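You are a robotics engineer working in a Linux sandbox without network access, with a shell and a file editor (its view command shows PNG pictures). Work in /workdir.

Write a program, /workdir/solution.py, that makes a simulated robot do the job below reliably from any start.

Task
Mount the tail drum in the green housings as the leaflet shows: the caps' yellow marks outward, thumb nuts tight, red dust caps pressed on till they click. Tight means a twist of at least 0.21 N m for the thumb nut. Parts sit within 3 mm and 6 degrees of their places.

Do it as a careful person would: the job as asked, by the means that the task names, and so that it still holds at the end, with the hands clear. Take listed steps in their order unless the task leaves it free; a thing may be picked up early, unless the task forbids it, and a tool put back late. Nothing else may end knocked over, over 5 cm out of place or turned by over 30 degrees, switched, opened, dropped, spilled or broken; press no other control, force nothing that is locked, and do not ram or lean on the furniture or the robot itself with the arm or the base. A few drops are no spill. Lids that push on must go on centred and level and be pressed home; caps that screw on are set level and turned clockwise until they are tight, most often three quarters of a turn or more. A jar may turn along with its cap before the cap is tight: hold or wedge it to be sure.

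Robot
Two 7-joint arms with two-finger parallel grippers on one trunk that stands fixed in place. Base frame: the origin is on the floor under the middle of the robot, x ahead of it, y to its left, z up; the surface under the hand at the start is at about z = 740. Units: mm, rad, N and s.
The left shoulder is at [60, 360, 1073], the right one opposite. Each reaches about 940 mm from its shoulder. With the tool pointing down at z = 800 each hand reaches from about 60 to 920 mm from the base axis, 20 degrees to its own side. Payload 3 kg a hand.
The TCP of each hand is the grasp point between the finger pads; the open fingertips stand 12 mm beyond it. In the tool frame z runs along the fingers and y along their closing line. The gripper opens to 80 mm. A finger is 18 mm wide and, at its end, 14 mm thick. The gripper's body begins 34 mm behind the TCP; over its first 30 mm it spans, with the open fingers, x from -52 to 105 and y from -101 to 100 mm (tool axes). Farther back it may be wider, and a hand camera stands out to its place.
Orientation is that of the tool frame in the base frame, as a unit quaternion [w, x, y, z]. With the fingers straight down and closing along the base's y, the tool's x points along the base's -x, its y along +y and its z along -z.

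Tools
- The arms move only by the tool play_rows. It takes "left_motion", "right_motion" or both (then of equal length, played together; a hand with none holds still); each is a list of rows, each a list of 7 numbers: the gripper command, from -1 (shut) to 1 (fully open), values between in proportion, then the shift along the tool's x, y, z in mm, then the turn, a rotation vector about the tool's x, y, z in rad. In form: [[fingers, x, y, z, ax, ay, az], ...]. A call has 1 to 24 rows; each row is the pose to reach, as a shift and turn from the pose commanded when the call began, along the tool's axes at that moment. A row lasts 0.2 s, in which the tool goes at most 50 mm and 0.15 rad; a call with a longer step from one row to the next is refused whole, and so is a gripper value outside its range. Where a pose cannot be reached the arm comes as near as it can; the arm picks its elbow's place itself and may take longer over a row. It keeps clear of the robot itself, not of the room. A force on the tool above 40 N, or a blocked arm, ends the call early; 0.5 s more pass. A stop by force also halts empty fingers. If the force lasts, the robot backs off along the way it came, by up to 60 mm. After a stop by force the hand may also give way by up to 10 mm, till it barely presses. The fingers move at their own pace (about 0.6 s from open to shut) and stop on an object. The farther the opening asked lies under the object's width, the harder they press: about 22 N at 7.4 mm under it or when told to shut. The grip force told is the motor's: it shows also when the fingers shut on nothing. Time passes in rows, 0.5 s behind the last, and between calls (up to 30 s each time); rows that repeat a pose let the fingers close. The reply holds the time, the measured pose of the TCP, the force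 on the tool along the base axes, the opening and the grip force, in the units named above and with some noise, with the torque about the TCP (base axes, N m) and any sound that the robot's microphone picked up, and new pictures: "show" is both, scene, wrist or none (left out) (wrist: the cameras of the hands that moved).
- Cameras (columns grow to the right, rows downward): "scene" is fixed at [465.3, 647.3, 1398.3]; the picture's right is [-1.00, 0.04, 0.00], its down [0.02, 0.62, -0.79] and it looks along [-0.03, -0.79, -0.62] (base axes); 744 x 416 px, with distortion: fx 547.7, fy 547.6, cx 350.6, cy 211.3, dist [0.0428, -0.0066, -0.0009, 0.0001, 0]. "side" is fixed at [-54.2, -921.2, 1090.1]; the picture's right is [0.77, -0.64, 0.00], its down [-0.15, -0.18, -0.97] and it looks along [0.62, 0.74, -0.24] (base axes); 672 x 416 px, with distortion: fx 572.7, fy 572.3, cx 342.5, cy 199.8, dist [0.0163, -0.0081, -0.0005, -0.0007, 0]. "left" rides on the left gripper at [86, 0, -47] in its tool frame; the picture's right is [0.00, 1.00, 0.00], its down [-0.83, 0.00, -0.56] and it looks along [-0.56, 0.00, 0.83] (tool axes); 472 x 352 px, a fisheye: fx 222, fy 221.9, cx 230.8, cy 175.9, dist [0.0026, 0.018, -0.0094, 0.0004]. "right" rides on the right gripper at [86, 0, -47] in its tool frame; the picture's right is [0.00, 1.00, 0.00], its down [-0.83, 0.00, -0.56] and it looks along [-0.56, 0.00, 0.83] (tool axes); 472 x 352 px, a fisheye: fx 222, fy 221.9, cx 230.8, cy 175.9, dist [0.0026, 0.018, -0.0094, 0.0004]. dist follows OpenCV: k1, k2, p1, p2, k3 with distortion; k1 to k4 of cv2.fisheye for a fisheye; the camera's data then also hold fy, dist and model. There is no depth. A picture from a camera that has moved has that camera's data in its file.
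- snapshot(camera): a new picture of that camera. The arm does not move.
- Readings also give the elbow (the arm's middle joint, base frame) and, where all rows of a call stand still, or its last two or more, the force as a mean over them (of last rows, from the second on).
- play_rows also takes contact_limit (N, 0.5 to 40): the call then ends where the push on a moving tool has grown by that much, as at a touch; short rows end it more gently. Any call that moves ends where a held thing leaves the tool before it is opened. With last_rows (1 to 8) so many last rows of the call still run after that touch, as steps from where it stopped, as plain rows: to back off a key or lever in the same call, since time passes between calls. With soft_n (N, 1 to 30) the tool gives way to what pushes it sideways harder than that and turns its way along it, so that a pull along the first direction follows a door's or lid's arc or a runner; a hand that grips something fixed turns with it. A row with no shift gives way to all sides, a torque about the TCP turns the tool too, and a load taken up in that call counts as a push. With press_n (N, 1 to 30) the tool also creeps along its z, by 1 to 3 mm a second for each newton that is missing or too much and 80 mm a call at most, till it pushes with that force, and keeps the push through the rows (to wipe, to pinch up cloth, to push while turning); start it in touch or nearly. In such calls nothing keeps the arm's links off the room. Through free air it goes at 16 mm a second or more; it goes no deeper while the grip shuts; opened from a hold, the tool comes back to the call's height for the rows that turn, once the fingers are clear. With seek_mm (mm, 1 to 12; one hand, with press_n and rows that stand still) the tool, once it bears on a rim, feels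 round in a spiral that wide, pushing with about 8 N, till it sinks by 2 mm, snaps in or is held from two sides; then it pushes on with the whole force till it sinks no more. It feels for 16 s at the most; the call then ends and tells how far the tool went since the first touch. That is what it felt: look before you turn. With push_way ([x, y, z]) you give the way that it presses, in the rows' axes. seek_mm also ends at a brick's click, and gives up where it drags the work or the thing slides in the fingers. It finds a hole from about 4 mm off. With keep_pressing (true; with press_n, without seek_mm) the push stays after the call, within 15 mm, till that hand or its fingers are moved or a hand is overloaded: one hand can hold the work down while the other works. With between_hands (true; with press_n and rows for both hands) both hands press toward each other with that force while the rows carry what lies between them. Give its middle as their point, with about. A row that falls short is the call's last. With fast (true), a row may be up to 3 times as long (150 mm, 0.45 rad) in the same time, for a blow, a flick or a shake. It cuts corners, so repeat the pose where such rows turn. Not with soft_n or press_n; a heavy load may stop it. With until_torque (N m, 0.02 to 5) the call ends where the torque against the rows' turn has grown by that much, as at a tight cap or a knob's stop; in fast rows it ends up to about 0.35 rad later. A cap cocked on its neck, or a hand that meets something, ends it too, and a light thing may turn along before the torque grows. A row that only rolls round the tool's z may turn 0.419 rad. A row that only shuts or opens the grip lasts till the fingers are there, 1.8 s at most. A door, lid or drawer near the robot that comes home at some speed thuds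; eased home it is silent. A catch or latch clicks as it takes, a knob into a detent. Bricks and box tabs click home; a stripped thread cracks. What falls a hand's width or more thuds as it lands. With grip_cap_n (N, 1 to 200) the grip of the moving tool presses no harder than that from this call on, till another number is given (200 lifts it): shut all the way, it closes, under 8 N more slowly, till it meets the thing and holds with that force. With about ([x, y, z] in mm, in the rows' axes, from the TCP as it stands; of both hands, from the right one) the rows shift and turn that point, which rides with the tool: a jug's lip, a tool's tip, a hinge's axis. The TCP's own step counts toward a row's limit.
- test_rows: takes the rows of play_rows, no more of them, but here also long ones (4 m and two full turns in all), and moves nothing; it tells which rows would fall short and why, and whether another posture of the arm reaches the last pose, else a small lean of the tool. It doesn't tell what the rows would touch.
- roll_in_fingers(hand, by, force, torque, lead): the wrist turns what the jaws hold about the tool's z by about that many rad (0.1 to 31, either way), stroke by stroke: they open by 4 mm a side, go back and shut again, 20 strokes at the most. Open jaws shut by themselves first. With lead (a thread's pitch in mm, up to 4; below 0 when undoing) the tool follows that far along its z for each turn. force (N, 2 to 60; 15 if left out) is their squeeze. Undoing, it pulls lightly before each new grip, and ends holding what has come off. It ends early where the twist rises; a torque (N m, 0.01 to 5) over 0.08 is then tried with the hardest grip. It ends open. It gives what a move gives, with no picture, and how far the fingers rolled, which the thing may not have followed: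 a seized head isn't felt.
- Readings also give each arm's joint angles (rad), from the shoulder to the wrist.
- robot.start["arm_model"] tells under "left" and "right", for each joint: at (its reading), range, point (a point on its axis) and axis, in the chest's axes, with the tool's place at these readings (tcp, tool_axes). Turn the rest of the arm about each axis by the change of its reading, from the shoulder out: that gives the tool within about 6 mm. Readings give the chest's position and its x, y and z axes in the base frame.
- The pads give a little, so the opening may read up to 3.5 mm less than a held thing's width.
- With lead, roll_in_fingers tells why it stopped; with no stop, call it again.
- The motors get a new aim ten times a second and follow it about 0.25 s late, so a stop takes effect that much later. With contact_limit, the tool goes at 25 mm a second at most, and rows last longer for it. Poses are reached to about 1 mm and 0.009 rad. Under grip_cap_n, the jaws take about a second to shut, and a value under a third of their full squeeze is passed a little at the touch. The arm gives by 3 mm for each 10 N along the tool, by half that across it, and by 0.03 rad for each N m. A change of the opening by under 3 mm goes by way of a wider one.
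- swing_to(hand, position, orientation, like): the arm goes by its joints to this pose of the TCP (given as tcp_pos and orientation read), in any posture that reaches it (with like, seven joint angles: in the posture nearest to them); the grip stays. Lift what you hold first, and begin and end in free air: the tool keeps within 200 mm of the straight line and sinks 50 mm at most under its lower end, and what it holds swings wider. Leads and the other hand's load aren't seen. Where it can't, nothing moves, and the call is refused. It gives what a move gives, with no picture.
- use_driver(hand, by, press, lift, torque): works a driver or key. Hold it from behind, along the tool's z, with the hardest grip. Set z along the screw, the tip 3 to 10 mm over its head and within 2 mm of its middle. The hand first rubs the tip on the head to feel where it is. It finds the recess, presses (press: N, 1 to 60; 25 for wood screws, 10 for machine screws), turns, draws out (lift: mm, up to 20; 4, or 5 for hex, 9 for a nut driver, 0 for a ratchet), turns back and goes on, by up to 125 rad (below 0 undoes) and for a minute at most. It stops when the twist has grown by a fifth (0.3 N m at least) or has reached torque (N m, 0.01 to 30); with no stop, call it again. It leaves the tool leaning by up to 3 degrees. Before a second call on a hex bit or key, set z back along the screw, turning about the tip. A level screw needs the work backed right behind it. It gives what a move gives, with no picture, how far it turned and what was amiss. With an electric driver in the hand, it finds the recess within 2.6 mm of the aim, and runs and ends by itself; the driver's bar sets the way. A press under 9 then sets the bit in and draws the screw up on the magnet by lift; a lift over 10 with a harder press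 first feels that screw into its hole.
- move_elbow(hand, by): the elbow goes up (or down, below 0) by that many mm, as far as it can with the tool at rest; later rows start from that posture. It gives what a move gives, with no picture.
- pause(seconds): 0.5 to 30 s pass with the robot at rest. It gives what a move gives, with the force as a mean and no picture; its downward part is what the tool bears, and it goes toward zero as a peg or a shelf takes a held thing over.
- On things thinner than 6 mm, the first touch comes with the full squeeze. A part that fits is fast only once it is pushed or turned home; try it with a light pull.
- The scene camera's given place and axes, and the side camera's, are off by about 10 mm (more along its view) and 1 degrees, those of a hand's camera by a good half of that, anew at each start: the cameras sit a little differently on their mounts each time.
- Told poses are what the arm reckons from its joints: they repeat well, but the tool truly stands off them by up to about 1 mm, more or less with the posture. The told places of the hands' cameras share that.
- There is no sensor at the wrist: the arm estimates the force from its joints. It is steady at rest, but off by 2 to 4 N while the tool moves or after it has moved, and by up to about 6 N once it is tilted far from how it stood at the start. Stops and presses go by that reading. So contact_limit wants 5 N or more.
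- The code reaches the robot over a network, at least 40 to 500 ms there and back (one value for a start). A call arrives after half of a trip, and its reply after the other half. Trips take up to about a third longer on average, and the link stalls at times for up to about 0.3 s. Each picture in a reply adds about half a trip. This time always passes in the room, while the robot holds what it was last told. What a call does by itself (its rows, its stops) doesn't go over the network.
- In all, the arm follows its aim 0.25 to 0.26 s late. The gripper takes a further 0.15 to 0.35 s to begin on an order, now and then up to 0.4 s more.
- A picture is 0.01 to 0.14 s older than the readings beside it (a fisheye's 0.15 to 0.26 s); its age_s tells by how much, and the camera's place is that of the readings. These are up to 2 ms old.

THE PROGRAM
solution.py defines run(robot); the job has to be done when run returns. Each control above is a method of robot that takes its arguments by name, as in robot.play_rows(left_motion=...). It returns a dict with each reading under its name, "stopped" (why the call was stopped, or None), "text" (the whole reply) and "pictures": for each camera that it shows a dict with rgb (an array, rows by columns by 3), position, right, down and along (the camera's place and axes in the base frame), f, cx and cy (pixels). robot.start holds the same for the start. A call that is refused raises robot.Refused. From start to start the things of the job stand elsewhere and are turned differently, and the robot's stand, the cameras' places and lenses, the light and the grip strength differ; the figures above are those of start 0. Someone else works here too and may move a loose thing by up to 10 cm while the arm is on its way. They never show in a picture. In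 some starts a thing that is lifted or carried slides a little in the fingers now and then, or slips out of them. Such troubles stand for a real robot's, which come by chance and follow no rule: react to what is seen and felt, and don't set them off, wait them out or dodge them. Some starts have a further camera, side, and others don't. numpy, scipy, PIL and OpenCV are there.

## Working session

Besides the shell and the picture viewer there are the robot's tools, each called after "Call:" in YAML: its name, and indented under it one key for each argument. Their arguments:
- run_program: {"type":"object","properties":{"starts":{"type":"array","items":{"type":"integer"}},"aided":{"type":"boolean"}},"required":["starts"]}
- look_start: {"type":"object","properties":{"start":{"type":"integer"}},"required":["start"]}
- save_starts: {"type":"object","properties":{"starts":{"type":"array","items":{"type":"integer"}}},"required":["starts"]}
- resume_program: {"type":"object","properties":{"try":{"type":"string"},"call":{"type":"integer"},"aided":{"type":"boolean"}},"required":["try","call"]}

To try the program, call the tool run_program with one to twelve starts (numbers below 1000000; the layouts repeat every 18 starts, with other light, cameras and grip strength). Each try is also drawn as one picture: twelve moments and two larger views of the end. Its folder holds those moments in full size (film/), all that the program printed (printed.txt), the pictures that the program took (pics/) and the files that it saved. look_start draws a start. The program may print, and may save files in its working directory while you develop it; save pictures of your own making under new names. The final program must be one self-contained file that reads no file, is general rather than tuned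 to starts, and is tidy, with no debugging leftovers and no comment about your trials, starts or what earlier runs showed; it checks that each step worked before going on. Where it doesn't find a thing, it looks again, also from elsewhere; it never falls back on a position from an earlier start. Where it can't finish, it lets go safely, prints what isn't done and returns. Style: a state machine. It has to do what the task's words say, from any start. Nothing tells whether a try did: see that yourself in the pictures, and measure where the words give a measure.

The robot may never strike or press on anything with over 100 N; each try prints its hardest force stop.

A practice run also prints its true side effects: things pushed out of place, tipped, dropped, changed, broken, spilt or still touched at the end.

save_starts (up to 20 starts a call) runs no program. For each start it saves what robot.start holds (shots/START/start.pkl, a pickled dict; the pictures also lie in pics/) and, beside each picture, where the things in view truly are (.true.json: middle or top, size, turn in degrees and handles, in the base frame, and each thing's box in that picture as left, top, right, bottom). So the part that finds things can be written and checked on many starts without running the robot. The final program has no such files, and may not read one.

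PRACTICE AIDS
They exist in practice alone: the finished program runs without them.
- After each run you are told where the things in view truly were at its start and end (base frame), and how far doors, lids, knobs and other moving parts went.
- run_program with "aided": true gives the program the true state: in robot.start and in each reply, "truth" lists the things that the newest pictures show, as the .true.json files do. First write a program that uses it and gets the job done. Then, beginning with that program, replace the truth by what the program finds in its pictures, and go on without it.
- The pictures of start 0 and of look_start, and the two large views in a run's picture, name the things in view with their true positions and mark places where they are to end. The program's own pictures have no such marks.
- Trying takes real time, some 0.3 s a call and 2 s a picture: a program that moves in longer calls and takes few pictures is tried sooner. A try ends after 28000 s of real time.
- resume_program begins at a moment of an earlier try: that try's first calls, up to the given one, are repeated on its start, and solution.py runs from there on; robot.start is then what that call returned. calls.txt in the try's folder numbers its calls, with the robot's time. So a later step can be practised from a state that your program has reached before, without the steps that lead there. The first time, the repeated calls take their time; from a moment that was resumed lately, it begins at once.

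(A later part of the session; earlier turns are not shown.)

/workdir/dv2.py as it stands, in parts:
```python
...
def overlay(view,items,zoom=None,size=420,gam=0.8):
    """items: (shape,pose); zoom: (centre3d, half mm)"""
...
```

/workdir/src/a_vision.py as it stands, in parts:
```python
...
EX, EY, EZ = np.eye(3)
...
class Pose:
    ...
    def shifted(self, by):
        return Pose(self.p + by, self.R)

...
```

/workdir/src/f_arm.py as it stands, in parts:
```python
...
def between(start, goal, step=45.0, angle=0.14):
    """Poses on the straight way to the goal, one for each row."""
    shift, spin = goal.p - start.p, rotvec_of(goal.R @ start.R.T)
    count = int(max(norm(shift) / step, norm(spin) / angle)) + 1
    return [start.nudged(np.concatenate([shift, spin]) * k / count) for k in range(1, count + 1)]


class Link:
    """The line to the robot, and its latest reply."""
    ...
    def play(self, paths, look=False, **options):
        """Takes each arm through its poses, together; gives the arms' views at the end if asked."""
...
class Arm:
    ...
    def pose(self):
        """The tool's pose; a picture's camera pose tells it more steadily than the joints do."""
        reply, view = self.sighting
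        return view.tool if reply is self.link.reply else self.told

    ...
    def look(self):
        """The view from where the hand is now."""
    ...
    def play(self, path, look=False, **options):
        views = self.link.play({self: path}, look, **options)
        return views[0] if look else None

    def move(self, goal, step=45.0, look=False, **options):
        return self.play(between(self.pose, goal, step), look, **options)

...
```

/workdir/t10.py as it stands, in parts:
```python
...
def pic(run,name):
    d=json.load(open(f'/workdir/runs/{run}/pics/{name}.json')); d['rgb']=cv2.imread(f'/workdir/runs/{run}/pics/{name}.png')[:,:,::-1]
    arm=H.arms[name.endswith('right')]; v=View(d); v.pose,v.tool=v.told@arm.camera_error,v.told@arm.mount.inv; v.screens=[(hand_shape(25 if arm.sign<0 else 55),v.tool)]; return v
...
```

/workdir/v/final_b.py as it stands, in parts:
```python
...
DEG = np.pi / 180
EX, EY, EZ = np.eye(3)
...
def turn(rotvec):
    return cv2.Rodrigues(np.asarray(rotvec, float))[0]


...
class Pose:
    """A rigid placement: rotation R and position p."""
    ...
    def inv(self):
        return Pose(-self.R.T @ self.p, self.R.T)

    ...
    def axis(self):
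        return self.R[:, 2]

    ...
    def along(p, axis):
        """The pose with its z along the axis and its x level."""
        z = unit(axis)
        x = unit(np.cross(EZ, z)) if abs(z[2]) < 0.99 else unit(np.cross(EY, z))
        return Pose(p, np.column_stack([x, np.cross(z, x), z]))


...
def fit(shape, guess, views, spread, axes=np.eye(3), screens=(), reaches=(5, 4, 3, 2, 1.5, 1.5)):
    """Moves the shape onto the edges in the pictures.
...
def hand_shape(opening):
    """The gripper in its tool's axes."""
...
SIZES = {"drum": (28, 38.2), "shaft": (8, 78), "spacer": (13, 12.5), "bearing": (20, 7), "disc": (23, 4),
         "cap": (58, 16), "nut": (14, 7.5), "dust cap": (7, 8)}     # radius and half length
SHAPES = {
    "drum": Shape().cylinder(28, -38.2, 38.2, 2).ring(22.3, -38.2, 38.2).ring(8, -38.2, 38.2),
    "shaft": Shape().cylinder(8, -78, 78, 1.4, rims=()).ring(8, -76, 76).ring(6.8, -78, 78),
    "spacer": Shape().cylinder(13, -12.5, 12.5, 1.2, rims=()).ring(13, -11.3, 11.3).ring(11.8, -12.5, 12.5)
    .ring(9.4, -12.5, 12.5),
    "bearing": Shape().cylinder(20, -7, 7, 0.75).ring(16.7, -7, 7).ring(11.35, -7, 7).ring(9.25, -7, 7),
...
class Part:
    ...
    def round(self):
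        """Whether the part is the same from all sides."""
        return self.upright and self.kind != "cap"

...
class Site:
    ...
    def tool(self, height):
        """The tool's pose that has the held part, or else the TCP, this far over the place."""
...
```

View /workdir/v/a.png

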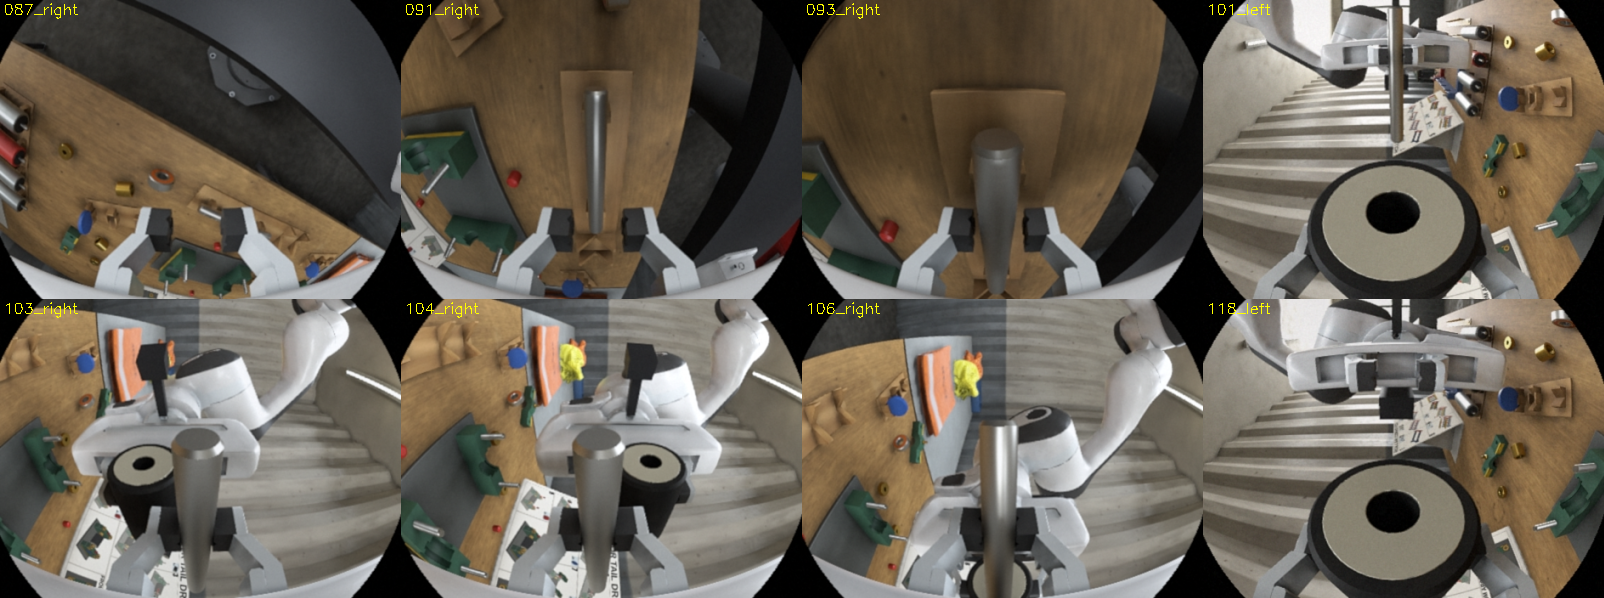

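```bash
cd /workdir && cat > t11.py <<'EOF'
exec(open('/workdir/t10.py').read().split("if __name__")[0])
R='064_start106'; ims=[]
for n in ('103_right','104_right','106_right'):
    v=pic(R,n); v.screens=[(hand_shape(13),v.tool)]
    res=[]
    for t in range(-40,41,8):
      for z in (0,5):
        g=v.tool@Pose.along([0,0,z],turn(t*DEG*EY)@EX)
        f=fit(SHAPES['shaft'],g,[v],[2.5,.6,2.5,.1,5,.1],v.tool.R); res.append(f)
    f=max(res,key=lambda f:f.support); h=v.tool.inv@f.pose
    print(n,'tool',v.tool.p.round(1),'held',h.p.round(1),h.axis.round(3),'tilt %.1f'%np.degrees(np.arctan2(h.axis[2],abs(h.axis[0]))),'%.2f'%f.support)
    ims.append(overlay(v,[(SHAPES['shaft'],f.pose)],None,400) if False else None)
l=pic(R,'101_left'); print('holder',l.tool.p)
d=fit(SHAPES['drum'],l.tool@Pose.along([0,0,5.6],EX),[l,pic(R,'103_right'),pic(R,'104_right')],[3,3,3,1,1,1]); print('  drum',d.pose.p,d.pose.axis,d.support)
print(SIZES)
EOF
python t11.py; cat src/h_hands.py
```

```text
103_right tool [ 477.4  -56.1 1022.2] held [-0.8  0.1  7.2] [ 1.   -0.    0.04] tilt 2.2 0.32
104_right tool [478.1 -58.1 946.6] held [-1.2  0.1  6.8] [ 1.   -0.    0.04] tilt 2.0 0.44
106_right tool [394.8  -1.2 984.4] held [-0.6 -0.   2.2] [ 0.86 -0.    0.52] tilt 31.2 0.41
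holder [510.4   -0.82 984.28]
  drum [511.05  -7.59 983.89] [-1.   -0.   -0.01] 0.12504371245975843
{'drum': (28, 38.2), 'shaft': (8, 78), 'spacer': (13, 12.5), 'bearing': (20, 7), 'disc': (23, 4), 'cap': (58, 16), 'nut': (14, 7.5), 'dust cap': (7, 8)}


# ---------------------------------------------------------------- taking things and putting them down

AWKWARD = 4.5
OFFERING_POSTURE = [0.2, 0.25, 0.2, 2.25, 1.75, 1.15, -2.5]
# How a part is taken from the other hand: the tool's roll, its axis that lies along the part's, the depth, the width.
PASSING = {"disc": (30, EY, 26, 8), "nut": (100, EZ, 9, 28)}


class Hands:
    """Both arms at the bench: they look round, take parts and carry them over to each other."""

    def __init__(self, robot):
        self.link = Link(robot)
        self.arms, self.bench = self.link.arms, None

    def other(self, arm):
        return self.arms[arm is self.arms[0]]

    def look_from(self, poses):
        """Takes both arms to these poses, or as near as they reach, and gives their views."""
        return self.link.play({arm: arm.route(arm.nearest(pose), CRUISE - 40) for arm, pose in zip(self.arms, poses)}, True)

    def locate_base(self):
        views = []
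        for x, y in ((480, 230), (620, 330), (380, 160)):
            views += self.look_from([Pose([x, arm.sign * y, BENCH + 280], down(0, 10 * DEG)) for arm in self.arms])
            base = find_base(views)
            if base:
                return base.pose
        raise Trouble("the base with the green housings is not in sight")

    def calibrate(self, base):
        """Finds how each camera sits on its hand, from looks at the wood on either side of the base."""
        stops = ((50, 18, 50, -45), (50, 0, -50, 45), (-20, 15, -35, -60), (-20, 0, 35, 60),
                 (-95, 18, -65, 0), (-95, 0, 65, 0), (-165, 15, 0, 65), (-165, 0, 0, -65))
        pending = list(self.arms)
        for ahead, aside in ((-110, 240), (-20, 270)):
            centres = [np.array([*(base.p[:2] + [ahead, arm.sign * aside]), BENCH + 135]) for arm in self.arms]
            views = [self.look_from([Pose(centre + [dx, arm.sign * dy, 0], down(arm.sign * yaw * DEG, pitch * DEG))
                                     for arm, centre in zip(self.arms, centres)]) for yaw, pitch, dx, dy in stops]
            for arm, own, centre in zip(self.arms, zip(*views), centres):
                error = mount_error(own, centre) if arm in pending else None
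                if error:
                    arm.camera_error = error
                    pending.remove(arm)
            if not pending:
                return
        raise Trouble("the hand cameras could not be calibrated")

    def look_round(self, arms, wanted, round_number=0):
        """Looks over the bench from above, each round from other places, and finds the base and these parts."""
        views, shift = [], (0, 45, -45)[round_number % 3]
        for arm in arms:
            arm.unwind()
        for ahead, sideways in ((-130, 115), (60, 115), (60, -115), (-130, -115)):
            poses = {arm: Pose([*(self.bench.base.p[:2] + [ahead + shift, 235 * arm.sign + sideways]), BENCH + 260],
                               down(0, 15 * DEG)) for arm in arms}
            if len(arms) == 1:
                self.make_way(arms[0], poses[arms[0]].p)
            views += self.link.play({arm: arm.route(arm.nearest(pose)) for arm, pose in poses.items()}, True)
        base = find_base(views)
        if base and base.support > 0.3:
            self.bench.base = base.pose
        self.bench.leaflet = self.link.leaflet = find_leaflet(views, self.bench.base) or self.bench.leaflet
        self.bench.take_stock(views, wanted)

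    def make_way(self, arm, spot):
        """Takes the other arm out of the way of work at this spot."""
        other = self.other(arm)
        if other.bears_drum:
            wanted = other.sign * (spot[1] - other.pose.p[1]) + 240
            if wanted > 10:
                other.move(other.pose.shifted(other.sign * wanted * EY), step=30)
        else:
            aside = other.home.shifted(other.sign * max(0, other.sign * (spot[1] - other.home.p[1]) + 350) * EY)
            if norm(other.pose.p - aside.p) > 20:
                other.travel(aside)

    def stand_clear(self):
        """Lifts the hands and takes them to their own sides, first the one that is at work."""
        for arm in sorted(self.arms, key=lambda arm: arm.sign * arm.pose.p[1]):
            if not arm.held and arm.grip == -1 and arm.width > 3:
                arm.let_go()
            arm.rise()
            if not arm.bears_drum and arm.sign * arm.pose.p[1] < 200:
                arm.travel(arm.home)

    def sight(self, arm, part, view):
        """Renews the part's pose from a close view; it takes more looks if the part has been moved or is in doubt."""
        seen = close = max((appraise(part.kind, part.pose, [view], off) for off in (3, 5)), key=lambda seen: seen.merit)
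        good = close.merit >= part.good_sight
        if part.in_doubt or not good:
            spot = part.pose.p * [1, 1, 0] + (BENCH + (115 if good else 190)) * EZ
            yaw = heading(spot - arm.shoulder)
            views = [arm.travel(arm.nearest(Pose(spot + 45 * side * level(yaw + np.pi / 2), down(yaw, 10 * DEG))),
                                CRUISE - 55, look=True) for side in (-1, 1)]
            seen = self.bench.find_again(part, views + [view] * good)
            if seen and not good and norm(seen.pose.p - close.pose.p) < 3:
                part.good_sight = max(0.8 * close.merit, 0.12)
        if seen is None:
            self.bench.loose.remove(part)
            raise Trouble(f"a {part.kind} is not where it was")
        part.pose, part.merit, part.in_doubt = seen.pose, seen.merit, False

    def pick(self, grasp):
        """Takes the part and lifts it; False if it has to be tried in another way."""
        arm, part, expected = grasp.arm, grasp.part, grasp.part.pose
        self.make_way(arm, grasp.tool.p)
        if self.bench.hemmed_in(grasp):
            self.draw_out(arm, part)
            return False
        arm.set_opening(grasp.opening)
        path = arm.plan(grasp.tool @ Pose(-HOVER * EZ), onward=[grasp.tool])
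        if path is None:
            self.bench.failed.append((arm, grasp.tool))
            return False
        first = arm.play(path, look=True)
        self.bench.remember([first])
        self.sight(arm, part, first)
        change = part.pose @ expected.inv
        if arm.look() is not first or not part.pose.near(expected, 8, 12):
            return False
        tool = change @ grasp.tool
        arm.move(tool @ Pose(-(HOVER - 5) * EZ))
        second = arm.feel(tool, look=True)
        spread = [1.5, 1.5, 0.6, 0.5, 0.5, 0.01 if part.round else 2]
        lying = fit(part.shape, part.pose, [first, second], spread).pose
        in_place = fit(part.shape, lying, [second], spread, reaches=(2, 1.5)).support > 0.25
        if in_place and norm(arm.pose.p - tool.p) < 3.5:
            arm.fingers(0)
            if abs(arm.width - grasp.way.width + 1) < 3:
                self.bench.loose.remove(part)
                arm.take_up(Part(part.kind, between_pads(second.tool.inv @ lying, grasp.way.point)), grasp.to_mount)
                arm.move(arm.pose.shifted(30 * EZ), step=10)
                return True
            arm.fingers(grasp.opening)
        self.bench.failed.append((arm, tool))
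        arm.move(tool @ Pose(-HOVER * EZ), step=20)
        return False

    def draw_out(self, arm, part):
        """Sets the shut fingertips on top of a part and draws it a little toward open bench."""
        way = self.bench.way_out(part)
        points = part.pose(part.shape.cloud)
        top = np.array([*points[:, :2].mean(0), points[:, 2].max() + 12]) + 3 * way
        tool = min((Pose(top, down(heading(way) + yaw)) for yaw in np.arange(4) * np.pi / 2),
                   key=lambda tool: self.bench.awkwardness(arm, tool, 0.0, [part]) - 2 * abs(tool.R[:, 1] @ way))
        arm.set_opening(0)
        arm.travel(tool.shifted(25 * EZ))
        arm.feel(tool.shifted(-4 * EZ), slack=6)
        arm.play([arm.pose] * 4 + between(arm.pose, arm.pose.shifted(24 * way), 1.5), press_n=6)
        part.pose, part.in_doubt = part.pose.shifted(20 * way), True
        self.sight(arm, part, arm.move(arm.pose.shifted(HOVER * EZ), step=15, look=True))

    def best_grasp(self, kind, parts, takers, gone=()):
        """A grasp to mount one of these parts, or else one to move it if it lies badly for the takers."""
        grasps = self.bench.grasps(parts, takers, gone=gone)[:1]
        if not grasps or grasps[0].cost > AWKWARD:
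            free = [arm for arm in self.arms if not arm.held]
            grasps += self.bench.grasps(parts, free, to_mount=False)[:1]
        if not grasps:
            raise Trouble(f"no {kind} is seen within reach")
        return min(grasps, key=lambda grasp: grasp.cost - 2 * grasp.to_mount)

    def bring_near(self, part, taker, gone):
        """Moves a part to a free place if the taker cannot take it well where it lies once some things are gone."""
        for _ in range(6):
            grasp = self.best_grasp(part.kind, [part], [taker], gone)
            if grasp.to_mount:
                return
            if self.pick(grasp):
                self.put_down(grasp.arm, taker)
                return
        raise Trouble(f"a {part.kind} could not be moved")

    def fetch(self, kind, takers, suits=lambda part: True):
        """Has one of these arms take a part of this kind as it has to be mounted, and gives that arm."""
        for _ in range(12):
            for arm in self.arms:
                if arm.held and wrong_side_up(arm.held):
                    self.hand_over(arm)
            for arm in self.arms:
                if arm.holds(kind) and arm in takers and arm.ready_to_mount:
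                    return arm
                if arm.held and not arm.bears_drum:
                    self.put_down(arm, takers[0])
            self.pick(self.best_grasp(kind, list(filter(suits, self.bench.lying(kind))), takers))
        raise Trouble(f"no {kind} could be taken")

    def hand_over(self, giver):
        """Passes a flat disc or an upturned nut in the air to the other hand, which takes it from its proper side."""
        taker, kind = self.other(giver), giver.held.kind
        roll, lead, depth, width = PASSING[kind]
        self.make_way(giver, self.meeting_point())
        offer = Pose(self.meeting_point() + 30 * EZ, down(-giver.sign * np.pi / 2, -78 * DEG))
        giver.travel(Pose(offer.p + 120 * giver.sign * EY, down(-giver.sign * np.pi / 2)), step=30)
        giver.swing(offer, OFFERING_POSTURE)
        view = giver.travel(offer, look=True, step=30)
        part = view.tool @ giver.check_hold(view)
        R = down(0, 0, giver.sign * roll * DEG)
        R = turn_between(R @ lead, part.axis * np.sign(part.axis @ R @ lead)) @ R
        tool = Pose(part.p - depth * R[:, 2], R)
        taker.set_opening(width + 2 * PLAY)
        taker.travel(tool @ Pose(-1.5 * HOVER * EZ))
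        taker.move(tool @ Pose(-35 * EZ), step=20)
        taker.feel(tool)
        taker.fingers(0)
        if abs(taker.width - width + 1) < 3:
            taker.take_up(Part(kind, between_pads(taker.pose.inv @ part)), kind == "disc")
            giver.let_go()
        else:
            taker.fingers(width + 2 * PLAY)
        taker.move(taker.pose @ Pose(-1.5 * HOVER * EZ), step=15)
        giver.travel(giver.home, offer.p[2] - 10)
        if giver.held:
            raise Trouble(f"the {kind} did not pass from hand to hand")

    def meeting_point(self):
        return np.array([max(510, self.bench.base.p[0] - 110), 0, BENCH + 245])

    def put_down(self, arm, taker):
        """Sets what the arm holds on bare bench, where and as the taker can take it well."""
        kind, bench = arm.held.kind, self.bench

        def cost(tool):
            part = Part(kind, tool @ arm.held.pose)
            tips_up = part.fallen and part.tilt < 80
            later = [0] if part.round or tips_up else [grasp.cost for grasp in bench.grasps([part], [taker], not part.fallen)]
            return bench.awkwardness(arm, tool, min(80.0, round(arm.width + 12))) + min(later + [10])

        spots = bench.free_spots(SHAFT_END if kind == "drum" else max(SIZES[kind]), [arm, taker])
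        for tolerated in (1, 2, 3, 4, 6, 10, 20):
            spot, spots = spots[0], spots[np.linalg.norm(spots - spots[0], axis=1) > 50]
            tool = min((resting_tool(arm.held, spot, yaw) for yaw in np.arange(0, 360, 30) * DEG), key=cost)
            if cost(tool) > 1 + tolerated:
                continue
            self.make_way(arm, tool.p)
            view = arm.travel(tool.shifted(HOVER * EZ), look=True, step=30)
            held = arm.check_hold(view)
            below = view.project(spot + SIZES[kind][0] * FAN)
            if sample(view.clear - view.bare_wood, below).mean() < 0.3 + 0.1 * tolerated:
                lowest = (tool @ held)(arm.held.shape.cloud)[:, 2].min()
                tool = tool.shifted((BENCH - lowest - 0.3) * EZ)
                arm.move(tool.shifted(12 * EZ), step=20)
                arm.feel(tool)
                bench.loose.append(Part(kind, arm.pose @ held, in_doubt=kind in (*STANDING, "drum", "disc")))
                arm.let_go()
                arm.move(arm.pose @ Pose(-HOVER * EZ), step=15)
                return
        raise Trouble(f"there is no room to set the {kind} down")


def wrong_side_up(held):
    return held.upright if held.kind == "disc" else held.kind == "nut" and held.tilt < 30


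def resting_tool(held, spot, yaw):
    """The tool's pose, turned by this yaw, in which what it holds rests level on the spot.

    A part that had fallen over gets as near to its proper rest as the hand can lean, and tips the rest of the way
    when let go.
    """
    axis = DOWN @ held.pose.axis
    if held.kind == "drum" and held.upright:
        R = down(yaw, LEAN_OVER)
    elif held.kind in STANDING and abs(axis[1]) < 0.5 and not wrong_side_up(held):
        R = down(yaw, np.clip(np.arctan2(-axis[0], axis[2]), LEAN_BACK, LEAN_OVER))
    else:
        flat = np.sign(axis[2]) * EZ if held.upright else unit(axis * [1, 1, 0])
        R = turn(yaw * EZ) @ turn_between(axis, flat) @ DOWN
    below = (Pose(R=R) @ held.pose)(held.shape.cloud)[:, 2].min()
    return Pose(spot - R @ held.pose.p * [1, 1, 0] - below * EZ, R)


def between_pads(pose, point=(0, 0, 0)):
    """A part's pose in the tool's axes once the pads have squared it and centred this point of it."""
    square = max(pose.R.T, key=lambda axis: abs(axis[1]))
    if abs(pose.axis[1]) < 0.5 and abs(square[1]) < 0.98:
        spin = turn_between(pose.axis, unit(pose.axis * [1, 0, 1]))
    else:
        spin = turn_between(square, np.sign(square[1]) * EY)
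    return Pose(pose(point) * [1, 0, 1], spin @ pose.R) @ Pose(-np.array(point))
```

```bash
cd /workdir && cat > probe.py <<'EOF'


def run(robot):
    link = Link(robot); arm = link.arms[1]
    arm.grip = -1.0
    v = arm.look(); print('start', arm.pose.p, arm.width)
    R = arm.pose.R
    ready = Pose([394.8, -1.2, 984.4], R)
    outside = ready.shifted(-EXTRA * EX)
    corner = outside @ Pose(-55 * EZ)
    arm.play(between(arm.pose, corner, 30) + between(corner, outside, 15) + [outside] * 2)
    print(link.reply['text'])
    arm.move(ready.shifted(-(EXTRA - 8) * EX), step=4, look=True)
    print(link.reply['text'])
EOF
cat src/a_vision.py src/b_shapes.py src/c_parts.py src/d_calib.py src/e_find.py src/f_arm.py probe.py > solution.py; echo "EXTRA = 8" >> solution.py; python -c "import solution"
```

```text
(no output)
```

Call:
resume_program:
  try: "064_start106"
  call: 82

```text
start 106: the program ran to its end; ended at 196 s after 2 calls; force stops 0; side effects: tail drum is still touched; tail axle is still touched; picture: runs/065_start106/film.png
truly, at the start (base frame, mm): tail drum middle [380.0, 129.0, 786.0], turned -91.0 degrees; drum shaft middle [377.0, -31.0, 768.0], turned -91.0 degrees; brass spacer middle [343.0, 376.0, 753.0], turned -45.0 degrees; ball bearing middle [522.0, 284.0, 760.0], turned -151.0 degrees; end disc middle [430.0, 277.0, 780.0], turned -79.0 degrees; housing cap middle [577.0, 374.0, 763.0], turned 46.0 degrees; brass spacer middle [542.0, -345.0, 753.0], turned -28.0 degrees; ball bearing middle [366.0, -181.0, 760.0], turned 12.0 degrees; end disc middle [521.0, -265.0, 780.0], turned -66.0 degrees; housing cap middle [680.0, -302.0, 763.0], turned 81.0 degrees; dust cap middle [467.0, -10.0, 748.0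], turned -7.0 degrees; thumb nut middle [667.0, 144.0, 747.0], turned -64.0 degrees; thumb nut middle [565.0, 178.0, 747.0], turned -21.0 degrees; dust cap middle [708.0, 70.0, 748.0], turned 132.0 degrees; thumb nut middle [417.0, -344.0, 747.0], turned 91.0 degrees; thumb nut middle [721.0, -223.0, 747.0], turned -65.0 degrees
truly, at the end (base frame, mm): tail drum middle [517.0, -2.0, 984.0], turned 0.0 degrees; drum shaft middle [419.0, -10.0, 984.0], turned 155.0 degrees; brass spacer middle [421.0, -223.0, 753.0], turned -60.0 degrees; ball bearing middle [522.0, 284.0, 760.0], turned -151.0 degrees; end disc middle [430.0, 277.0, 780.0], turned -79.0 degrees; housing cap middle [577.0, 374.0, 763.0], turned 46.0 degrees; brass spacer middle [609.0, -224.0, 753.0], turned -120.0 degrees; ball bearing middle [366.0, -181.0, 760.0], turned 12.0 degrees; end disc middle [521.0, -265.0, 780.0], turned -66.0 degrees; housing cap middle [680.0, -302.0, 763.0], turned 81.0 degrees; dust cap middle [467.0, -10.0, 748.0], turned -7.0 degrees; thumb nut middle [667.0, 144.0, 747.0], turned -64.0 degrees; thumb nut middle [565.0, 178.0, 747.0], turned -21.0 degrees; dust cap middle [708.0, 70.0, 748.0], turned 132.0 degrees; thumb nut middle [417.0, -344.0, 747.0], turned 91.0 degrees; thumb nut middle [721.0, -223.0, 747.0], turned -65.0 degrees
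start [478.6 -59.1 946.1] 15.4
time_s: 194.5
left_tcp_pos: [511.3, 0.3, 984.1]
left_orientation: [-0.002, -0.002, -0.707, 0.707]
left_ft_force: [1.9, 2.4, -2.8]
left_mean force: [1.74, 2.01, -2.99]
left_torque: [-0.18, 0.15, -0.29]
left_gripper_width: 55.6
left_grip_force: 28.1
left_joint angles: [-0.192, 0.351, 0.571, 2.306, 1.789, 1.239, -1.108]
left_elbow: [238.9, 349.0, 1346.0]
right_tcp_pos: [386.3, -2.4, 984.6]
right_orientation: [0.0, -0.002, 0.707, 0.707]
right_ft_force: [0.5, -2.3, -1.9]
right_mean force: [1.18, -2.55, -2.31]
right_torque: [-0.28, -0.21, -0.25]
right_gripper_width: 15.6
right_grip_force: 28.2
right_joint angles: [-0.065, 0.065, 0.536, 2.667, 1.995, 1.358, -1.21]
right_elbow: [154.0, -324.1, 1384.2]
right joints allow a turn about the tool's z of: [3.142, -2.443]
chest position: [0.2, -0.1, 1073.2]
chest axes: [[1.0, 0.0, -0.0001], [0.0, 1.0, 0.0], [0.0001, 0.0, 1.0]]
time_s: 196.1
left_tcp_pos: [511.4, -0.2, 984.1]
left_orientation: [0.003, 0.001, 0.708, -0.707]
left_ft_force: [2.1, -0.2, -2.8]
left_mean force: [2.45, 0.42, -3.09]
left_torque: [0.07, 0.19, -0.18]
left_gripper_width: 55.6
left_grip_force: 27.5
left_joint angles: [-0.19, 0.351, 0.571, 2.306, 1.792, 1.237, -1.11]
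left_elbow: [238.9, 349.0, 1346.0]
right_tcp_pos: [395.2, -0.6, 983.8]
right_orientation: [0.004, -0.005, 0.706, 0.708]
right_ft_force: [1.1, -0.4, -4.5]
right_mean force: [-0.06, -0.61, -3.57]
right_torque: [-0.05, -0.14, -0.08]
right_gripper_width: 15.6
right_grip_force: 27.9
right_joint angles: [-0.066, 0.093, 0.531, 2.639, 1.981, 1.353, -1.216]
right_elbow: [162.0, -324.9, 1381.1]
right joints allow a turn about the tool's z of: [3.142, -2.443]
chest position: [0.2, -0.1, 1073.2]
chest axes: [[1.0, 0.0, -0.0001], [0.0, 1.0, 0.0], [0.0001, 0.0, 1.0]]
```

```bash
cd /workdir && cp v/final_b.py solution.py && cat src/a_vision.py src/c_parts.py src/e_find.py
```

```text
"""Mounts the conveyor tail drum in its housings with two arms and the hand cameras."""
import itertools
from contextlib import suppress
from dataclasses import dataclass
from enum import Enum
from functools import cached_property, lru_cache
from typing import NamedTuple, Sequence

import cv2
import numpy as np
from scipy import ndimage
from scipy.optimize import least_squares
from scipy.spatial import cKDTree
from scipy.spatial.transform import Rotation

DEG = np.pi / 180
EX, EY, EZ = np.eye(3)
HANDS = ("left", "right")
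BENCH = 740.0


# ---------------------------------------------------------------- geometry

def unit(v):
    v = np.asarray(v, float)
    return v / (np.linalg.norm(v, axis=-1, keepdims=True) + 1e-12)


def norm(v):
    return float(np.linalg.norm(v))


def turn(rotvec):
    return cv2.Rodrigues(np.asarray(rotvec, float))[0]


def rotvec_of(matrix):
    return Rotation.from_matrix(matrix).as_rotvec()


def ramp(value, zero, one):
    return np.clip((value - zero) / (one - zero), 0, 1)


def wrap(angle):
    return (angle + np.pi) % (2 * np.pi) - np.pi


def heading(v):
    return float(np.arctan2(v[1], v[0]))


def level(angle):
    return np.array([np.cos(angle), np.sin(angle), 0.0])


def turn_between(a, b):
    """The smallest rotation that takes direction a to direction b."""
    axis = np.cross(a, b)
    return turn(unit(axis) * np.arctan2(norm(axis), np.dot(a, b)))


class Pose:
    """A rigid placement: rotation R and position p."""

    def __init__(self, p=(0, 0, 0), R=np.eye(3)):
        self.p, self.R = np.array(p, float), np.array(R, float)

    def __matmul__(self, other):
        return Pose(self.p + self.R @ other.p, self.R @ other.R)

    def __call__(self, points):
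        return np.asarray(points, float) @ self.R.T + self.p

    @property
    def inv(self):
        return Pose(-self.R.T @ self.p, self.R.T)

    @property
    def axis(self):
        return self.R[:, 2]

    def shifted(self, by):
        return Pose(self.p + by, self.R)

    def nudged(self, step):
        """Shifted by step[:3] and turned by step[3:] about its own origin (outer axes)."""
        return Pose(self.p + step[:3], turn(step[3:]) @ self.R)

    def near(self, other, millimetres, degrees):
        return norm(self.p - other.p) < millimetres and norm(rotvec_of(self.R @ other.R.T)) < degrees * DEG

    @staticmethod
    def along(p, axis):
        """The pose with its z along the axis and its x level."""
        z = unit(axis)
        x = unit(np.cross(EZ, z)) if abs(z[2]) < 0.99 else unit(np.cross(EY, z))
        return Pose(p, np.column_stack([x, np.cross(z, x), z]))


# ---------------------------------------------------------------- pictures

class View:
    """A fisheye picture of a hand camera, with the poses of the camera and of its tool."""

    def __init__(self, picture):
        self.rgb = np.asarray(picture["rgb"], np.float32)
        u, _, vt = np.linalg.svd(np.array([picture[k] for k in ("right", "down", "along")]).T)
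        self.told = self.pose = Pose(picture["position"], u @ vt)
        self.focal = np.array([picture["f"], picture["fy"]])
        self.centre = np.array([picture["cx"], picture["cy"]])
        self.dist = np.array(picture["dist"], float)
        self.tool = None
        self.screens = []

    @cached_property
    def opponent(self):
        """Brightness and two colour differences, in which edges are sought."""
        mix = np.array([[0.3, 0.5, 0.2], [1.5, -1.5, 0], [0.6, 0.6, -1.2]], np.float32)
        return cv2.GaussianBlur(self.rgb, (0, 0), 0.6) @ mix.T

    @cached_property
    def tints(self):
        """How well each pixel matches each material, judged against the bench's own colour."""
        log = np.log(cv2.GaussianBlur(self.rgb, (0, 0), 0.7) + 6)
        tone = np.stack([log[..., 0] - log[..., 1], log[..., 1] - log[..., 2], log[..., 1]], -1)
        wood = np.array([0.24, 0.39, 4.84], np.float32)
        for width in (0.14, 0.08):
            near = (np.abs(tone - wood) < [width, 1.4 * width, 1]).all(-1)
            if near.mean() > 0.03:
                wood = np.median(tone[near], 0)
        red, yellow, light = np.moveaxis(tone - wood, -1, 0)
        grey = ramp(np.hypot(red + 0.2, yellow + 0.33), 0.24, 0.13)
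        glare = ramp(self.rgb[..., :2].min(-1), 225, 245)
        return {
            "wood": ramp(np.hypot(red, 0.7 * (yellow - 0.02)), 0.17, 0.09),
            "brass": np.maximum(ramp(yellow - 1.3 * red, 0.1, 0.24) * ramp(red, -0.3, -0.2), 0.8 * glare),
            "grey": grey,
            "black": grey * ramp(light, -0.15, -0.45),
            "steel": np.maximum(grey, ramp(red, 0.1, 0.2) * ramp(red - yellow, 0.55, 0.35) * ramp(yellow - 1.3 * red, 0.1, 0)),
            "green": ramp(red, -0.27, -0.38) * ramp(yellow, -0.55, -0.42),
            "blue": ramp(yellow, -0.45, -0.62) * ramp(red, -0.18, -0.3),
            "red": ramp(red, 0.25, 0.45) * ramp(red - yellow, 0.3, 0.5),
        }

    def shows(self, points):
        """Which points are in the picture and not behind the hand."""
        flat = points.reshape(-1, 3)
        shown = self.inside(self.project(flat))
        for shape, place in self.screens:
            shown[shown] = ~shape.blocks(place.inv(self.pose.p), place.inv(flat[shown]), shrink=-0.8)
        return shown.reshape(points.shape[:-1])

    @cached_property
    def clear(self):
        """A map that is 1 where the picture shows the room and not the hand."""
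        rows, columns = self.rgb.shape[:2]
        pixels = np.stack(np.meshgrid(np.arange(0.5, columns, 2), np.arange(0.5, rows, 2)), -1)
        return cv2.resize(self.shows(self.pose(self.rays(pixels) * 200)).astype(np.float32), (columns, rows))

    @cached_property
    def bare_wood(self):
        return self.tints["wood"] * self.clear

    def _stretch(self, angle):
        a, k = angle * angle, self.dist
        return 1 + a * (k[0] + a * (k[1] + a * (k[2] + a * k[3])))

    def project(self, points):
        q = (np.asarray(points, float) - self.pose.p) @ self.pose.R
        radius = np.hypot(q[..., 0], q[..., 1]) + 1e-9
        angle = np.minimum(np.arctan2(radius, q[..., 2]), 1.45)
        return q[..., :2] * (angle * self._stretch(angle) / radius)[..., None] * self.focal + self.centre

    def rays(self, pixels):
        """Unit rays in the camera's own axes."""
        m = (np.asarray(pixels, float) - self.centre) / self.focal
        radius = np.linalg.norm(m, axis=-1) + 1e-12
        angle = radius
        for _ in range(5):
            angle = radius / self._stretch(angle)
        return np.concatenate([m * (np.sin(angle) / radius)[..., None], np.cos(angle)[..., None]], -1)

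    def inside(self, pixels, margin=3):
        rows, columns = self.rgb.shape[:2]
        u, v = pixels[..., 0], pixels[..., 1]
        return ((u > margin) & (u < columns - 1 - margin) & (v > margin) & (v < rows - 1 - margin)
                & (np.hypot(u - self.centre[0], v - self.centre[1]) < 1.03 * self.focal[0] - margin))


def sample(image, pixels, how=cv2.INTER_LINEAR):
    """The image's values at pixel positions of any shape."""
    shape = pixels.shape[:-1]
    flat = pixels.reshape(-1, 2).astype(np.float32)
    width = 256
    padded = np.zeros((-(-max(len(flat), 1) // width) * width, 2), np.float32)
    padded[:len(flat)] = flat
    values = cv2.remap(image, padded.reshape(-1, width, 2), None, how, borderMode=cv2.BORDER_REPLICATE)
    return values.reshape(-1, *image.shape[2:])[:len(flat)].reshape(*shape, *image.shape[2:])


def on_plane(camera, rays, height):
    """Where rays (in the camera's axes) meet the level plane at this height."""
    way = rays @ camera.R.T
    return camera.p + way * ((height - camera.p[2]) / np.minimum(way[..., 2], -1e-3))[..., None]


# ---------------------------------------------------------------- the parts of the kit

AXIS_HEIGHT = 44.0                  # of the drum's axis and the housings' tops, over the bench
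HOUSING_Y, STUD_X, STUD_TOP = 75.8, 46.0, 37.5
GROOVE_Y = 83.3
FLANGE, NIPPLE_TOP = 22.0, 45.5     # over the cap's foot
NIPPLE_WIDTH = 7.0


def base_shape():
    """The plate with both housings; the origin is the middle of the drum's axis, which is y."""
    shape, floor = Shape(), -38.0
    inner, outer = HOUSING_Y - 16, HOUSING_Y + 16
    shape.box([-70, -115, -AXIS_HEIGHT], [70, 115, floor])
    shape.line(*[[70 * a, 115 * b, floor] for a, b in ((1, 1), (1, -1), (-1, -1), (-1, 1), (1, 1))])
    outline = ((58, inner), (13.7, inner), (13.7, 64), (20.2, 64), (20.2, 79), (23.2, 79), (23.2, 87.6),
               (20.2, 87.6), (20.2, outer), (58, outer), (58, inner))
    for b in (-1, 1):
        shape.box([-58, b * inner, floor], [58, b * outer, -23.2])
        for radius, y in ((13.7, inner), (13.7, 64), (20.2, 79), (20.2, 87.6), (20.2, outer)):
            shape.arc([0, b * y, 0], radius, EX, -EZ, 0, np.pi)
        for y in (inner, outer):
            shape.line([-58, b * y, 0], [-58, b * y, floor], [58, b * y, floor], [58, b * y, 0])
        for a in (-1, 1):
            shape.box([a * 20.2, b * inner, floor], [a * 58, b * outer, 0])
            shape.line(*[[a * x, b * y, 0] for x, y in outline])
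            shape.line([a * 58, b * inner, floor], [a * 58, b * outer, floor])
            shape.cylinder(4, 0, STUD_TOP, 0.8, at=(a * STUD_X, b * HOUSING_Y), rims=(1,))
    return shape


def cap_shape():
    """A housing cap; the origin is the middle of its foot, the yellow marks are on its +y side."""
    shape, hump = Shape(), 31.0
    start = np.arcsin(FLANGE / hump)
    waist = hump * np.cos(start)
    for a in (-1, 1):
        shape.box([a * 20, -16, 0], [a * 58, 16, FLANGE]).arc([a * STUD_X, 0, FLANGE], 4.55)
        shape.line(*[[a * x, y, FLANGE] for x, y in ((waist, -16), (58, -16), (58, 16), (waist, 16), (waist, -16))])
        shape.line([a * 21, -16, 0], [a * 58, -16, 0], [a * 58, 16, 0], [a * 21, 16, 0])
        shape.line([a * 58, 11.5, FLANGE], [a * 25, 11.5, FLANGE], [a * 25, 16, FLANGE])
        shape.arc([0, a * 16, 0], hump, EX, EZ, start, np.pi - start)
        for y in (-16, 16):
            shape.line([a * 58, y, 0], [a * 58, y, FLANGE])
    shape.box([-21, -16, 14], [21, 16, 22.5]).box([-13, -16, 20], [13, 16, 28.5])
    return shape.cylinder(3.1, 36, NIPPLE_TOP, 1, rims=(1,))


def hand_shape(opening):
    """The gripper in its tool's axes."""
    shape, gap = Shape(), opening / 2
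    for side in (-1, 1):
        for thick, near, far, low, high in ((9, 0, 14, -10, 12), (9, 3, 19, -17, -9), (10, 8, 26, -25, -16),
                                            (12, 14, 32, -36, -24)):
            shape.box([-thick, side * (gap + near), low], [thick, side * (gap + far), high])
    return shape.box([-33, -101, -34], [33, 101, -110]).box([-52, -35, -34], [33, 35, -110])


CAMERA_BODY = Shape().box([30, -32, -34], [105, 32, -85])
BASE = base_shape()
LEAFLET = Shape().box([0, -212, 0], [120, 212, 300]).line([0, -212, 300], [0, -212, 0], [0, 212, 0], [0, 212, 300])
LEAFLET_LEAN = 28 * DEG
SIZES = {"drum": (28, 38.2), "shaft": (8, 78), "spacer": (13, 12.5), "bearing": (20, 7), "disc": (23, 4),
         "cap": (58, 16), "nut": (14, 7.5), "dust cap": (7, 8)}     # radius and half length
SHAPES = {
    "drum": Shape().cylinder(28, -38.2, 38.2, 2).ring(22.3, -38.2, 38.2).ring(8, -38.2, 38.2),
    "shaft": Shape().cylinder(8, -78, 78, 1.4, rims=()).ring(8, -76, 76).ring(6.8, -78, 78),
    "spacer": Shape().cylinder(13, -12.5, 12.5, 1.2, rims=()).ring(13, -11.3, 11.3).ring(11.8, -12.5, 12.5)
    .ring(9.4, -12.5, 12.5),
    "bearing": Shape().cylinder(20, -7, 7, 0.75).ring(16.7, -7, 7).ring(11.35, -7, 7).ring(9.25, -7, 7),
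    "disc": Shape().cylinder(22.7, -4, 4),
    "cap": cap_shape(),
    "nut": Shape().cylinder(14, -2.5, 7.5, 0.6).ring(4.45, 7.5).cylinder(8, -7.5, -2.5, rims=(0,)),
    "dust cap": Shape().cylinder(6.9, -8, 6).ring(3.3, -8).cylinder(4.5, 6, 8, rims=(1,)),
}


# ---------------------------------------------------------------- finding things

COUNTS = {"drum": 1, "shaft": 1, "spacer": 2, "bearing": 2, "disc": 2, "cap": 2, "nut": 4, "dust cap": 2}
TINTS = {"drum": "black", "shaft": "grey", "spacer": "brass", "bearing": "steel", "disc": "blue",
         "cap": "green", "nut": "brass", "dust cap": "red"}
# How a part can rest, as laid out or after a fall: the height of its origin, and its tilt from upright in degrees.
RESTS = {
    "drum": ((28, 90), (46.5, 90), (38.2, 0)),
    "shaft": ((28, 90), (8, 90)),
    "spacer": ((13, 90), (12.5, 0)),
    "bearing": ((20, 90), (7, 0)),
    "disc": ((40, 90), (22.7, 90), (4, 0), (27, 0)),
    "cap": ((0, 0), (16, 90)),
    "nut": ((7.5, 0), (11, 41), (14, 90), (7.5, 180)),
    "dust cap": ((8, 0), (7, 90)),
}
STANDING = ("cap", "nut", "dust cap")
YAW_TRIES = {"spacer": 5, "bearing": 5, "nut": 10, "dust cap": 10}   # for parts whose outline hardly shows their yaw
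CELL = 3.0
FAN = np.array([level(angle) for angle in np.arange(20) * np.pi / 10])


@dataclass(eq=False)
class Part:
    """A part of the kit where it was last seen; it is in doubt if it may have come to rest in another way."""
    kind: str
    pose: Pose
    merit: float = 1.0
    in_doubt: bool = False
    good_sight: float = 0.3     # the merit with which one close view is enough

    @property
    def shape(self):
        return SHAPES[self.kind]

    @property
    def tilt(self):
        return np.arccos(np.clip(self.pose.axis[2], -1, 1)) / DEG

    @property
    def upright(self):
        """Whether the part's axis is upright, either way up."""
        return abs(self.tilt - 90) > 60

    @property
    def round(self):
        """Whether the part is the same from all sides."""
        return self.upright and self.kind != "cap"

    @property
    def fallen(self):
        """Whether the part lies so that a hand from above cannot take it as it has to be mounted."""
        return self.upright if self.kind in ("drum", "disc") else self.kind in STANDING and self.tilt > 30


def resting(spot, height, tilt, yaw):
    return Pose([spot[0], spot[1], BENCH + height], turn(yaw * EZ) @ turn(tilt * DEG * EX))


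def floor_grid(centre, half):
    xs, ys = (c + np.arange(-h, h + 1, CELL) for c, h in zip(centre, half))
    return np.stack([*np.meshgrid(xs, ys, indexing="ij"), np.full((len(xs), len(ys)), BENCH)], -1)


def plan_view(views, points, tints):
    """The tints at the points as the views agree on them, the nearer views counting more."""
    total, weights = np.zeros((*points.shape[:-1], len(tints))), np.full(points.shape[:-1], 1e-3)
    for view in views:
        pixels = view.project(points)
        weight = sample(view.clear, pixels) * (250 / np.linalg.norm(points - view.pose.p, axis=-1).clip(200)) ** 4
        total += weight[..., None] * np.stack([sample(view.tints[tint], pixels) for tint in tints], -1)
        weights += weight
    return np.moveaxis(total / weights[..., None], -1, 0).astype(np.float32)


def best_views(views, point, count=4):
    """The nearest views that show this place."""
    around = point + np.array([[0, 0, 0], [12, 0, 0], [-12, 0, 0], [0, 12, 0], [0, -12, 0]])
    showing = [view for view in views if sample(view.clear, view.project(around)).mean() > 0.7]
    showing.sort(key=lambda view: norm(view.pose.p - point))
    return [view for view in showing[:count] if norm(view.pose.p - point) < 1.6 * norm(showing[0].pose.p - point)]


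def outline(pixels, margin):
    """Evenly spread points on the convex outline of each set of pixels, moved out by the margin."""
    corners = np.take_along_axis(pixels, (pixels @ FAN[:, :2].T).argmax(1)[..., None], 1) + margin * FAN[:, :2]
    corners = np.concatenate([corners, corners[:, :1]], 1)
    run = np.linalg.norm(np.diff(corners, axis=1, prepend=corners[:, :1]), axis=-1).cumsum(1)
    lanes = 2 * np.arange(len(pixels))[:, None]
    known, wanted = (run / run[:, -1:] + lanes).ravel(), np.arange(0.5, 40) / 40 + lanes
    return np.stack([np.interp(wanted, known, corners[..., k].ravel()) for k in (0, 1)], -1)


def colour_match(kind, poses, views):
    """For each pose: how much more of the part's colour lies in its outline than round it, and whether wood shows there."""
    points = np.array([pose(SHAPES[kind].core) for pose in poses])
    sums = np.zeros((5, len(poses)))
    for view in views:
        pixels = view.project(points)
        around = outline(pixels, 1.5 + 3 * view.focal[0] / norm(view.pose.p - poses[0].p))
        inner, outer = sample(view.clear, pixels), sample(view.clear, around)
        own = view.tints[TINTS[kind]]
        sums += [(sample(own, pixels) * inner).sum(1), inner.sum(1), (sample(own, around) * outer).sum(1),
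                 (sample(view.tints["wood"], around) * outer).sum(1), outer.sum(1)]
    return sums[0] / (sums[1] + 3) - sums[2] / (sums[4] + 1), ramp(sums[3] / (sums[4] + 1), 0, 0.3)


def has_yaw(kind, rest):
    return kind == "cap" or rest[1] % 180 > 0


def footprint_peaks(kind, rest, grid, views):
    """Places and yaws at which the part's footprint matches its colour in the plan view, the best first."""
    own = plan_view(views, grid + EZ * (rest[0] or FLANGE), [TINTS[kind]])[0]
    shape = SHAPES[kind]
    reach = CELL * (np.abs(shape.core).max() // CELL + 6)
    window = floor_grid((0, 0), (reach, reach)) + EZ * (rest[0] or FLANGE - 3)
    yaws, scores = np.arange(0, 360 if kind == "cap" else 180, 7.5) * DEG if has_yaw(kind, rest) else [0.0], []
    for yaw in yaws:
        gap = shape.gap(resting((0, 0), *rest, yaw).inv(window))
        inner, outer = ramp(gap, 1.5, -1.5), ramp(gap, 2, 5) * ramp(gap, 14, 11)
        scores.append(cv2.filter2D(own, -1, (inner / inner.sum() - outer / outer.sum()).astype(np.float32)))
    score, turned = np.max(scores, 0), np.argmax(scores, 0)
    peaks = map(tuple, np.argwhere((score == ndimage.maximum_filter(score, 9)) & (score > 0.12)))
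    return [(grid[peak], yaws[turned[peak]]) for peak in sorted(peaks, key=lambda peak: -score[peak])]


def slide_onto(kind, rest, spot, yaw, views):
    """The resting pose near this spot and yaw whose outline best holds the part's colour."""
    yaws = (0, -1, 1) if has_yaw(kind, rest) else (0,)
    moves = np.array(list(itertools.product((0, -1, 1), (0, -1, 1), yaws))) * [3, 3, 8 * DEG]
    state = np.array([spot[0], spot[1], yaw])
    for share in (1, 0.7, 0.5, 0.3):
        trials = state + moves * share
        poses = [resting(trial, *rest, trial[2]) for trial in trials]
        contrast, on_wood = colour_match(kind, poses, views)
        best = contrast.argmax()
        state = trials[best]
    return poses[best], contrast[best] * on_wood[best]


def marks_outward(pose, views):
    """The cap's pose, turned end for end if its yellow marks are on the other side."""
    strip = np.array([[x, 13.7, FLANGE] for x in (-54, -46, -38, -30, 30, 38, 46, 54)])
    options = [pose, Pose(pose.p, pose.R @ turn(np.pi * EZ))]
    return max(options, key=lambda option: plan_view(views, option(strip), ["brass"]).mean())


def fit_resting(kind, guess, views, off=3.0):
    """Fits a part that rests at a known height."""
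    if kind == "cap" and Part(kind, guess).upright:
        guess = marks_outward(guess, views)
    swing = 0.01 if Part(kind, guess).round else 2.5 * off
    reaches = [reach for reach in (9, 7, 5, 4, 3, 2, 1.5, 1.5) if reach < 2 * off]
    return fit(SHAPES[kind], guess, views, [off, off, 0.4, 0.3, 0.3, swing], reaches=reaches)


def appraise(kind, guess, views, off=3.0):
    """The part as fitted near the guess, with a merit from its colour and its edges."""
    result = fit_resting(kind, guess, views, off)
    contrast, on_wood = colour_match(kind, [result.pose], views)
    return Part(kind, result.pose, float(np.sqrt(max(contrast[0], 0) * on_wood[0]) * result.support))


def polished(part, views):
    """The best of some fits round this one, for the long parts on which a gleam or a rim can mislead a fit."""
    if part.kind not in ("drum", "shaft", "cap") or part.round or part.merit < 0.2:
        return part
    along = part.pose.R[:, 0] if part.kind == "cap" else part.pose.axis
    steps = [[*(5 * along), 0, 0, 0], [*(2.5 * np.cross(along, EZ)), 0, 0, 0], [0, 0, 0, 0, 0, 3 * DEG]]
    others = [appraise(part.kind, part.pose.nudged(sign * np.array(step)), views) for step in steps for sign in (-1, 1)]
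    return max([part] + others, key=lambda seen: seen.merit)


def find_parts(kind, views, centre, half, ignore=lambda spot: False):
    """Parts of one kind in a rectangle of the bench, the likeliest first."""
    grid, found = floor_grid(centre, half), []
    for rest in RESTS[kind]:
        trials = []
        for spot, yaw in [peak for peak in footprint_peaks(kind, rest, grid, views) if not ignore(peak[0])][:24]:
            near = best_views(views, spot + EZ * rest[0])
            if near:
                trials.append((*slide_onto(kind, rest, spot, yaw, near), spot, yaw, near))
        for pose, colour, spot, yaw, near in sorted(trials, key=lambda trial: -trial[1])[:2 * COUNTS[kind] + 4]:
            if colour > 0.1:
                others = range(1, YAW_TRIES.get(kind, 1) * has_yaw(kind, rest))
                guesses = [pose, resting(spot, *rest, yaw)]
                guesses += [slide_onto(kind, rest, pose.p, yaw + k * 36 * DEG, near)[0] for k in others]
                best = max((appraise(kind, guess, near) for guess in guesses), key=lambda seen: seen.merit)
                found.append(polished(best, near))
    return distinct(found)


def distinct(parts):
    """The parts without the poorer of any two that would fill the same room."""
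    kept = []
    for part in sorted(parts, key=lambda part: -part.merit):
        points = part.pose(part.shape.core)
        if not any(np.mean(other.shape.gap(other.pose.inv(points)) < 3) > 0.2 for other in kept):
            kept.append(part)
    return kept


def best_pattern(views, grid, yaws, pattern):
    """The score and pose at which a pattern best matches the plan view; pattern(x, y) gives tints with their areas."""
    window, best = floor_grid((0, 0), (261, 261)), (0, None)
    plans = plan_view(views, grid, [tint for tint, _ in pattern(0, 0)])
    for yaw in yaws:
        x, y, _ = np.moveaxis(window @ turn(yaw * EZ), -1, 0)
        score = np.prod([cv2.filter2D(plan, -1, area.astype(np.float32) / area.sum())
                         for plan, (_, area) in zip(plans, pattern(x, np.abs(y)))], 0)
        if score.max() > best[0]:
            best = score.max(), Pose(grid.reshape(-1, 3)[score.argmax()], turn(yaw * EZ))
    return best


def find_base(views):
    """The base plate with its two housings, its y toward the robot's left."""
    def plate(x, y):
        return [("green", (abs(x) < 58) & (abs(y - HOUSING_Y) < 16)), ("grey", (abs(x) < 45) & (y < 35))]
    grid = floor_grid((550, 0), (400, 500)) + EZ * (AXIS_HEIGHT - 8)
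    score, place = best_pattern(views, grid, np.arange(-88, 90, 4) * DEG, plate)
    if score < 0.3:
        return None
    near = best_views(views, place.p, 6)
    return fit(BASE, place.shifted(8 * EZ), near, [6, 6, 0.5, 0.2, 0.2, 4], reaches=(8, 6, 4, 3, 2, 1.5))


def find_leaflet(views, base):
    """The pose of the leaflet that stands behind the base, or None."""
    def foot(x, y):
        return [("grey", (abs(x - 18) < 15) & (y < 205)), ("wood", (abs(x + 18) < 15) & (y < 205)),
                ("wood", (abs(x - 12) < 12) & (abs(y - 238) < 14))]
    score, place = best_pattern(views, floor_grid(base.p[:2] + [200, 0], (160, 400)), np.arange(-30, 31, 2) * DEG, foot)
    if score < 0.15:
        return None
    return fit(LEAFLET, place @ Pose(R=turn(LEAFLET_LEAN * EY)), views, [8, 12, 0.3, 0.1, 0.5, 2], place.R,
               reaches=(8, 6, 4, 3, 2)).pose
```

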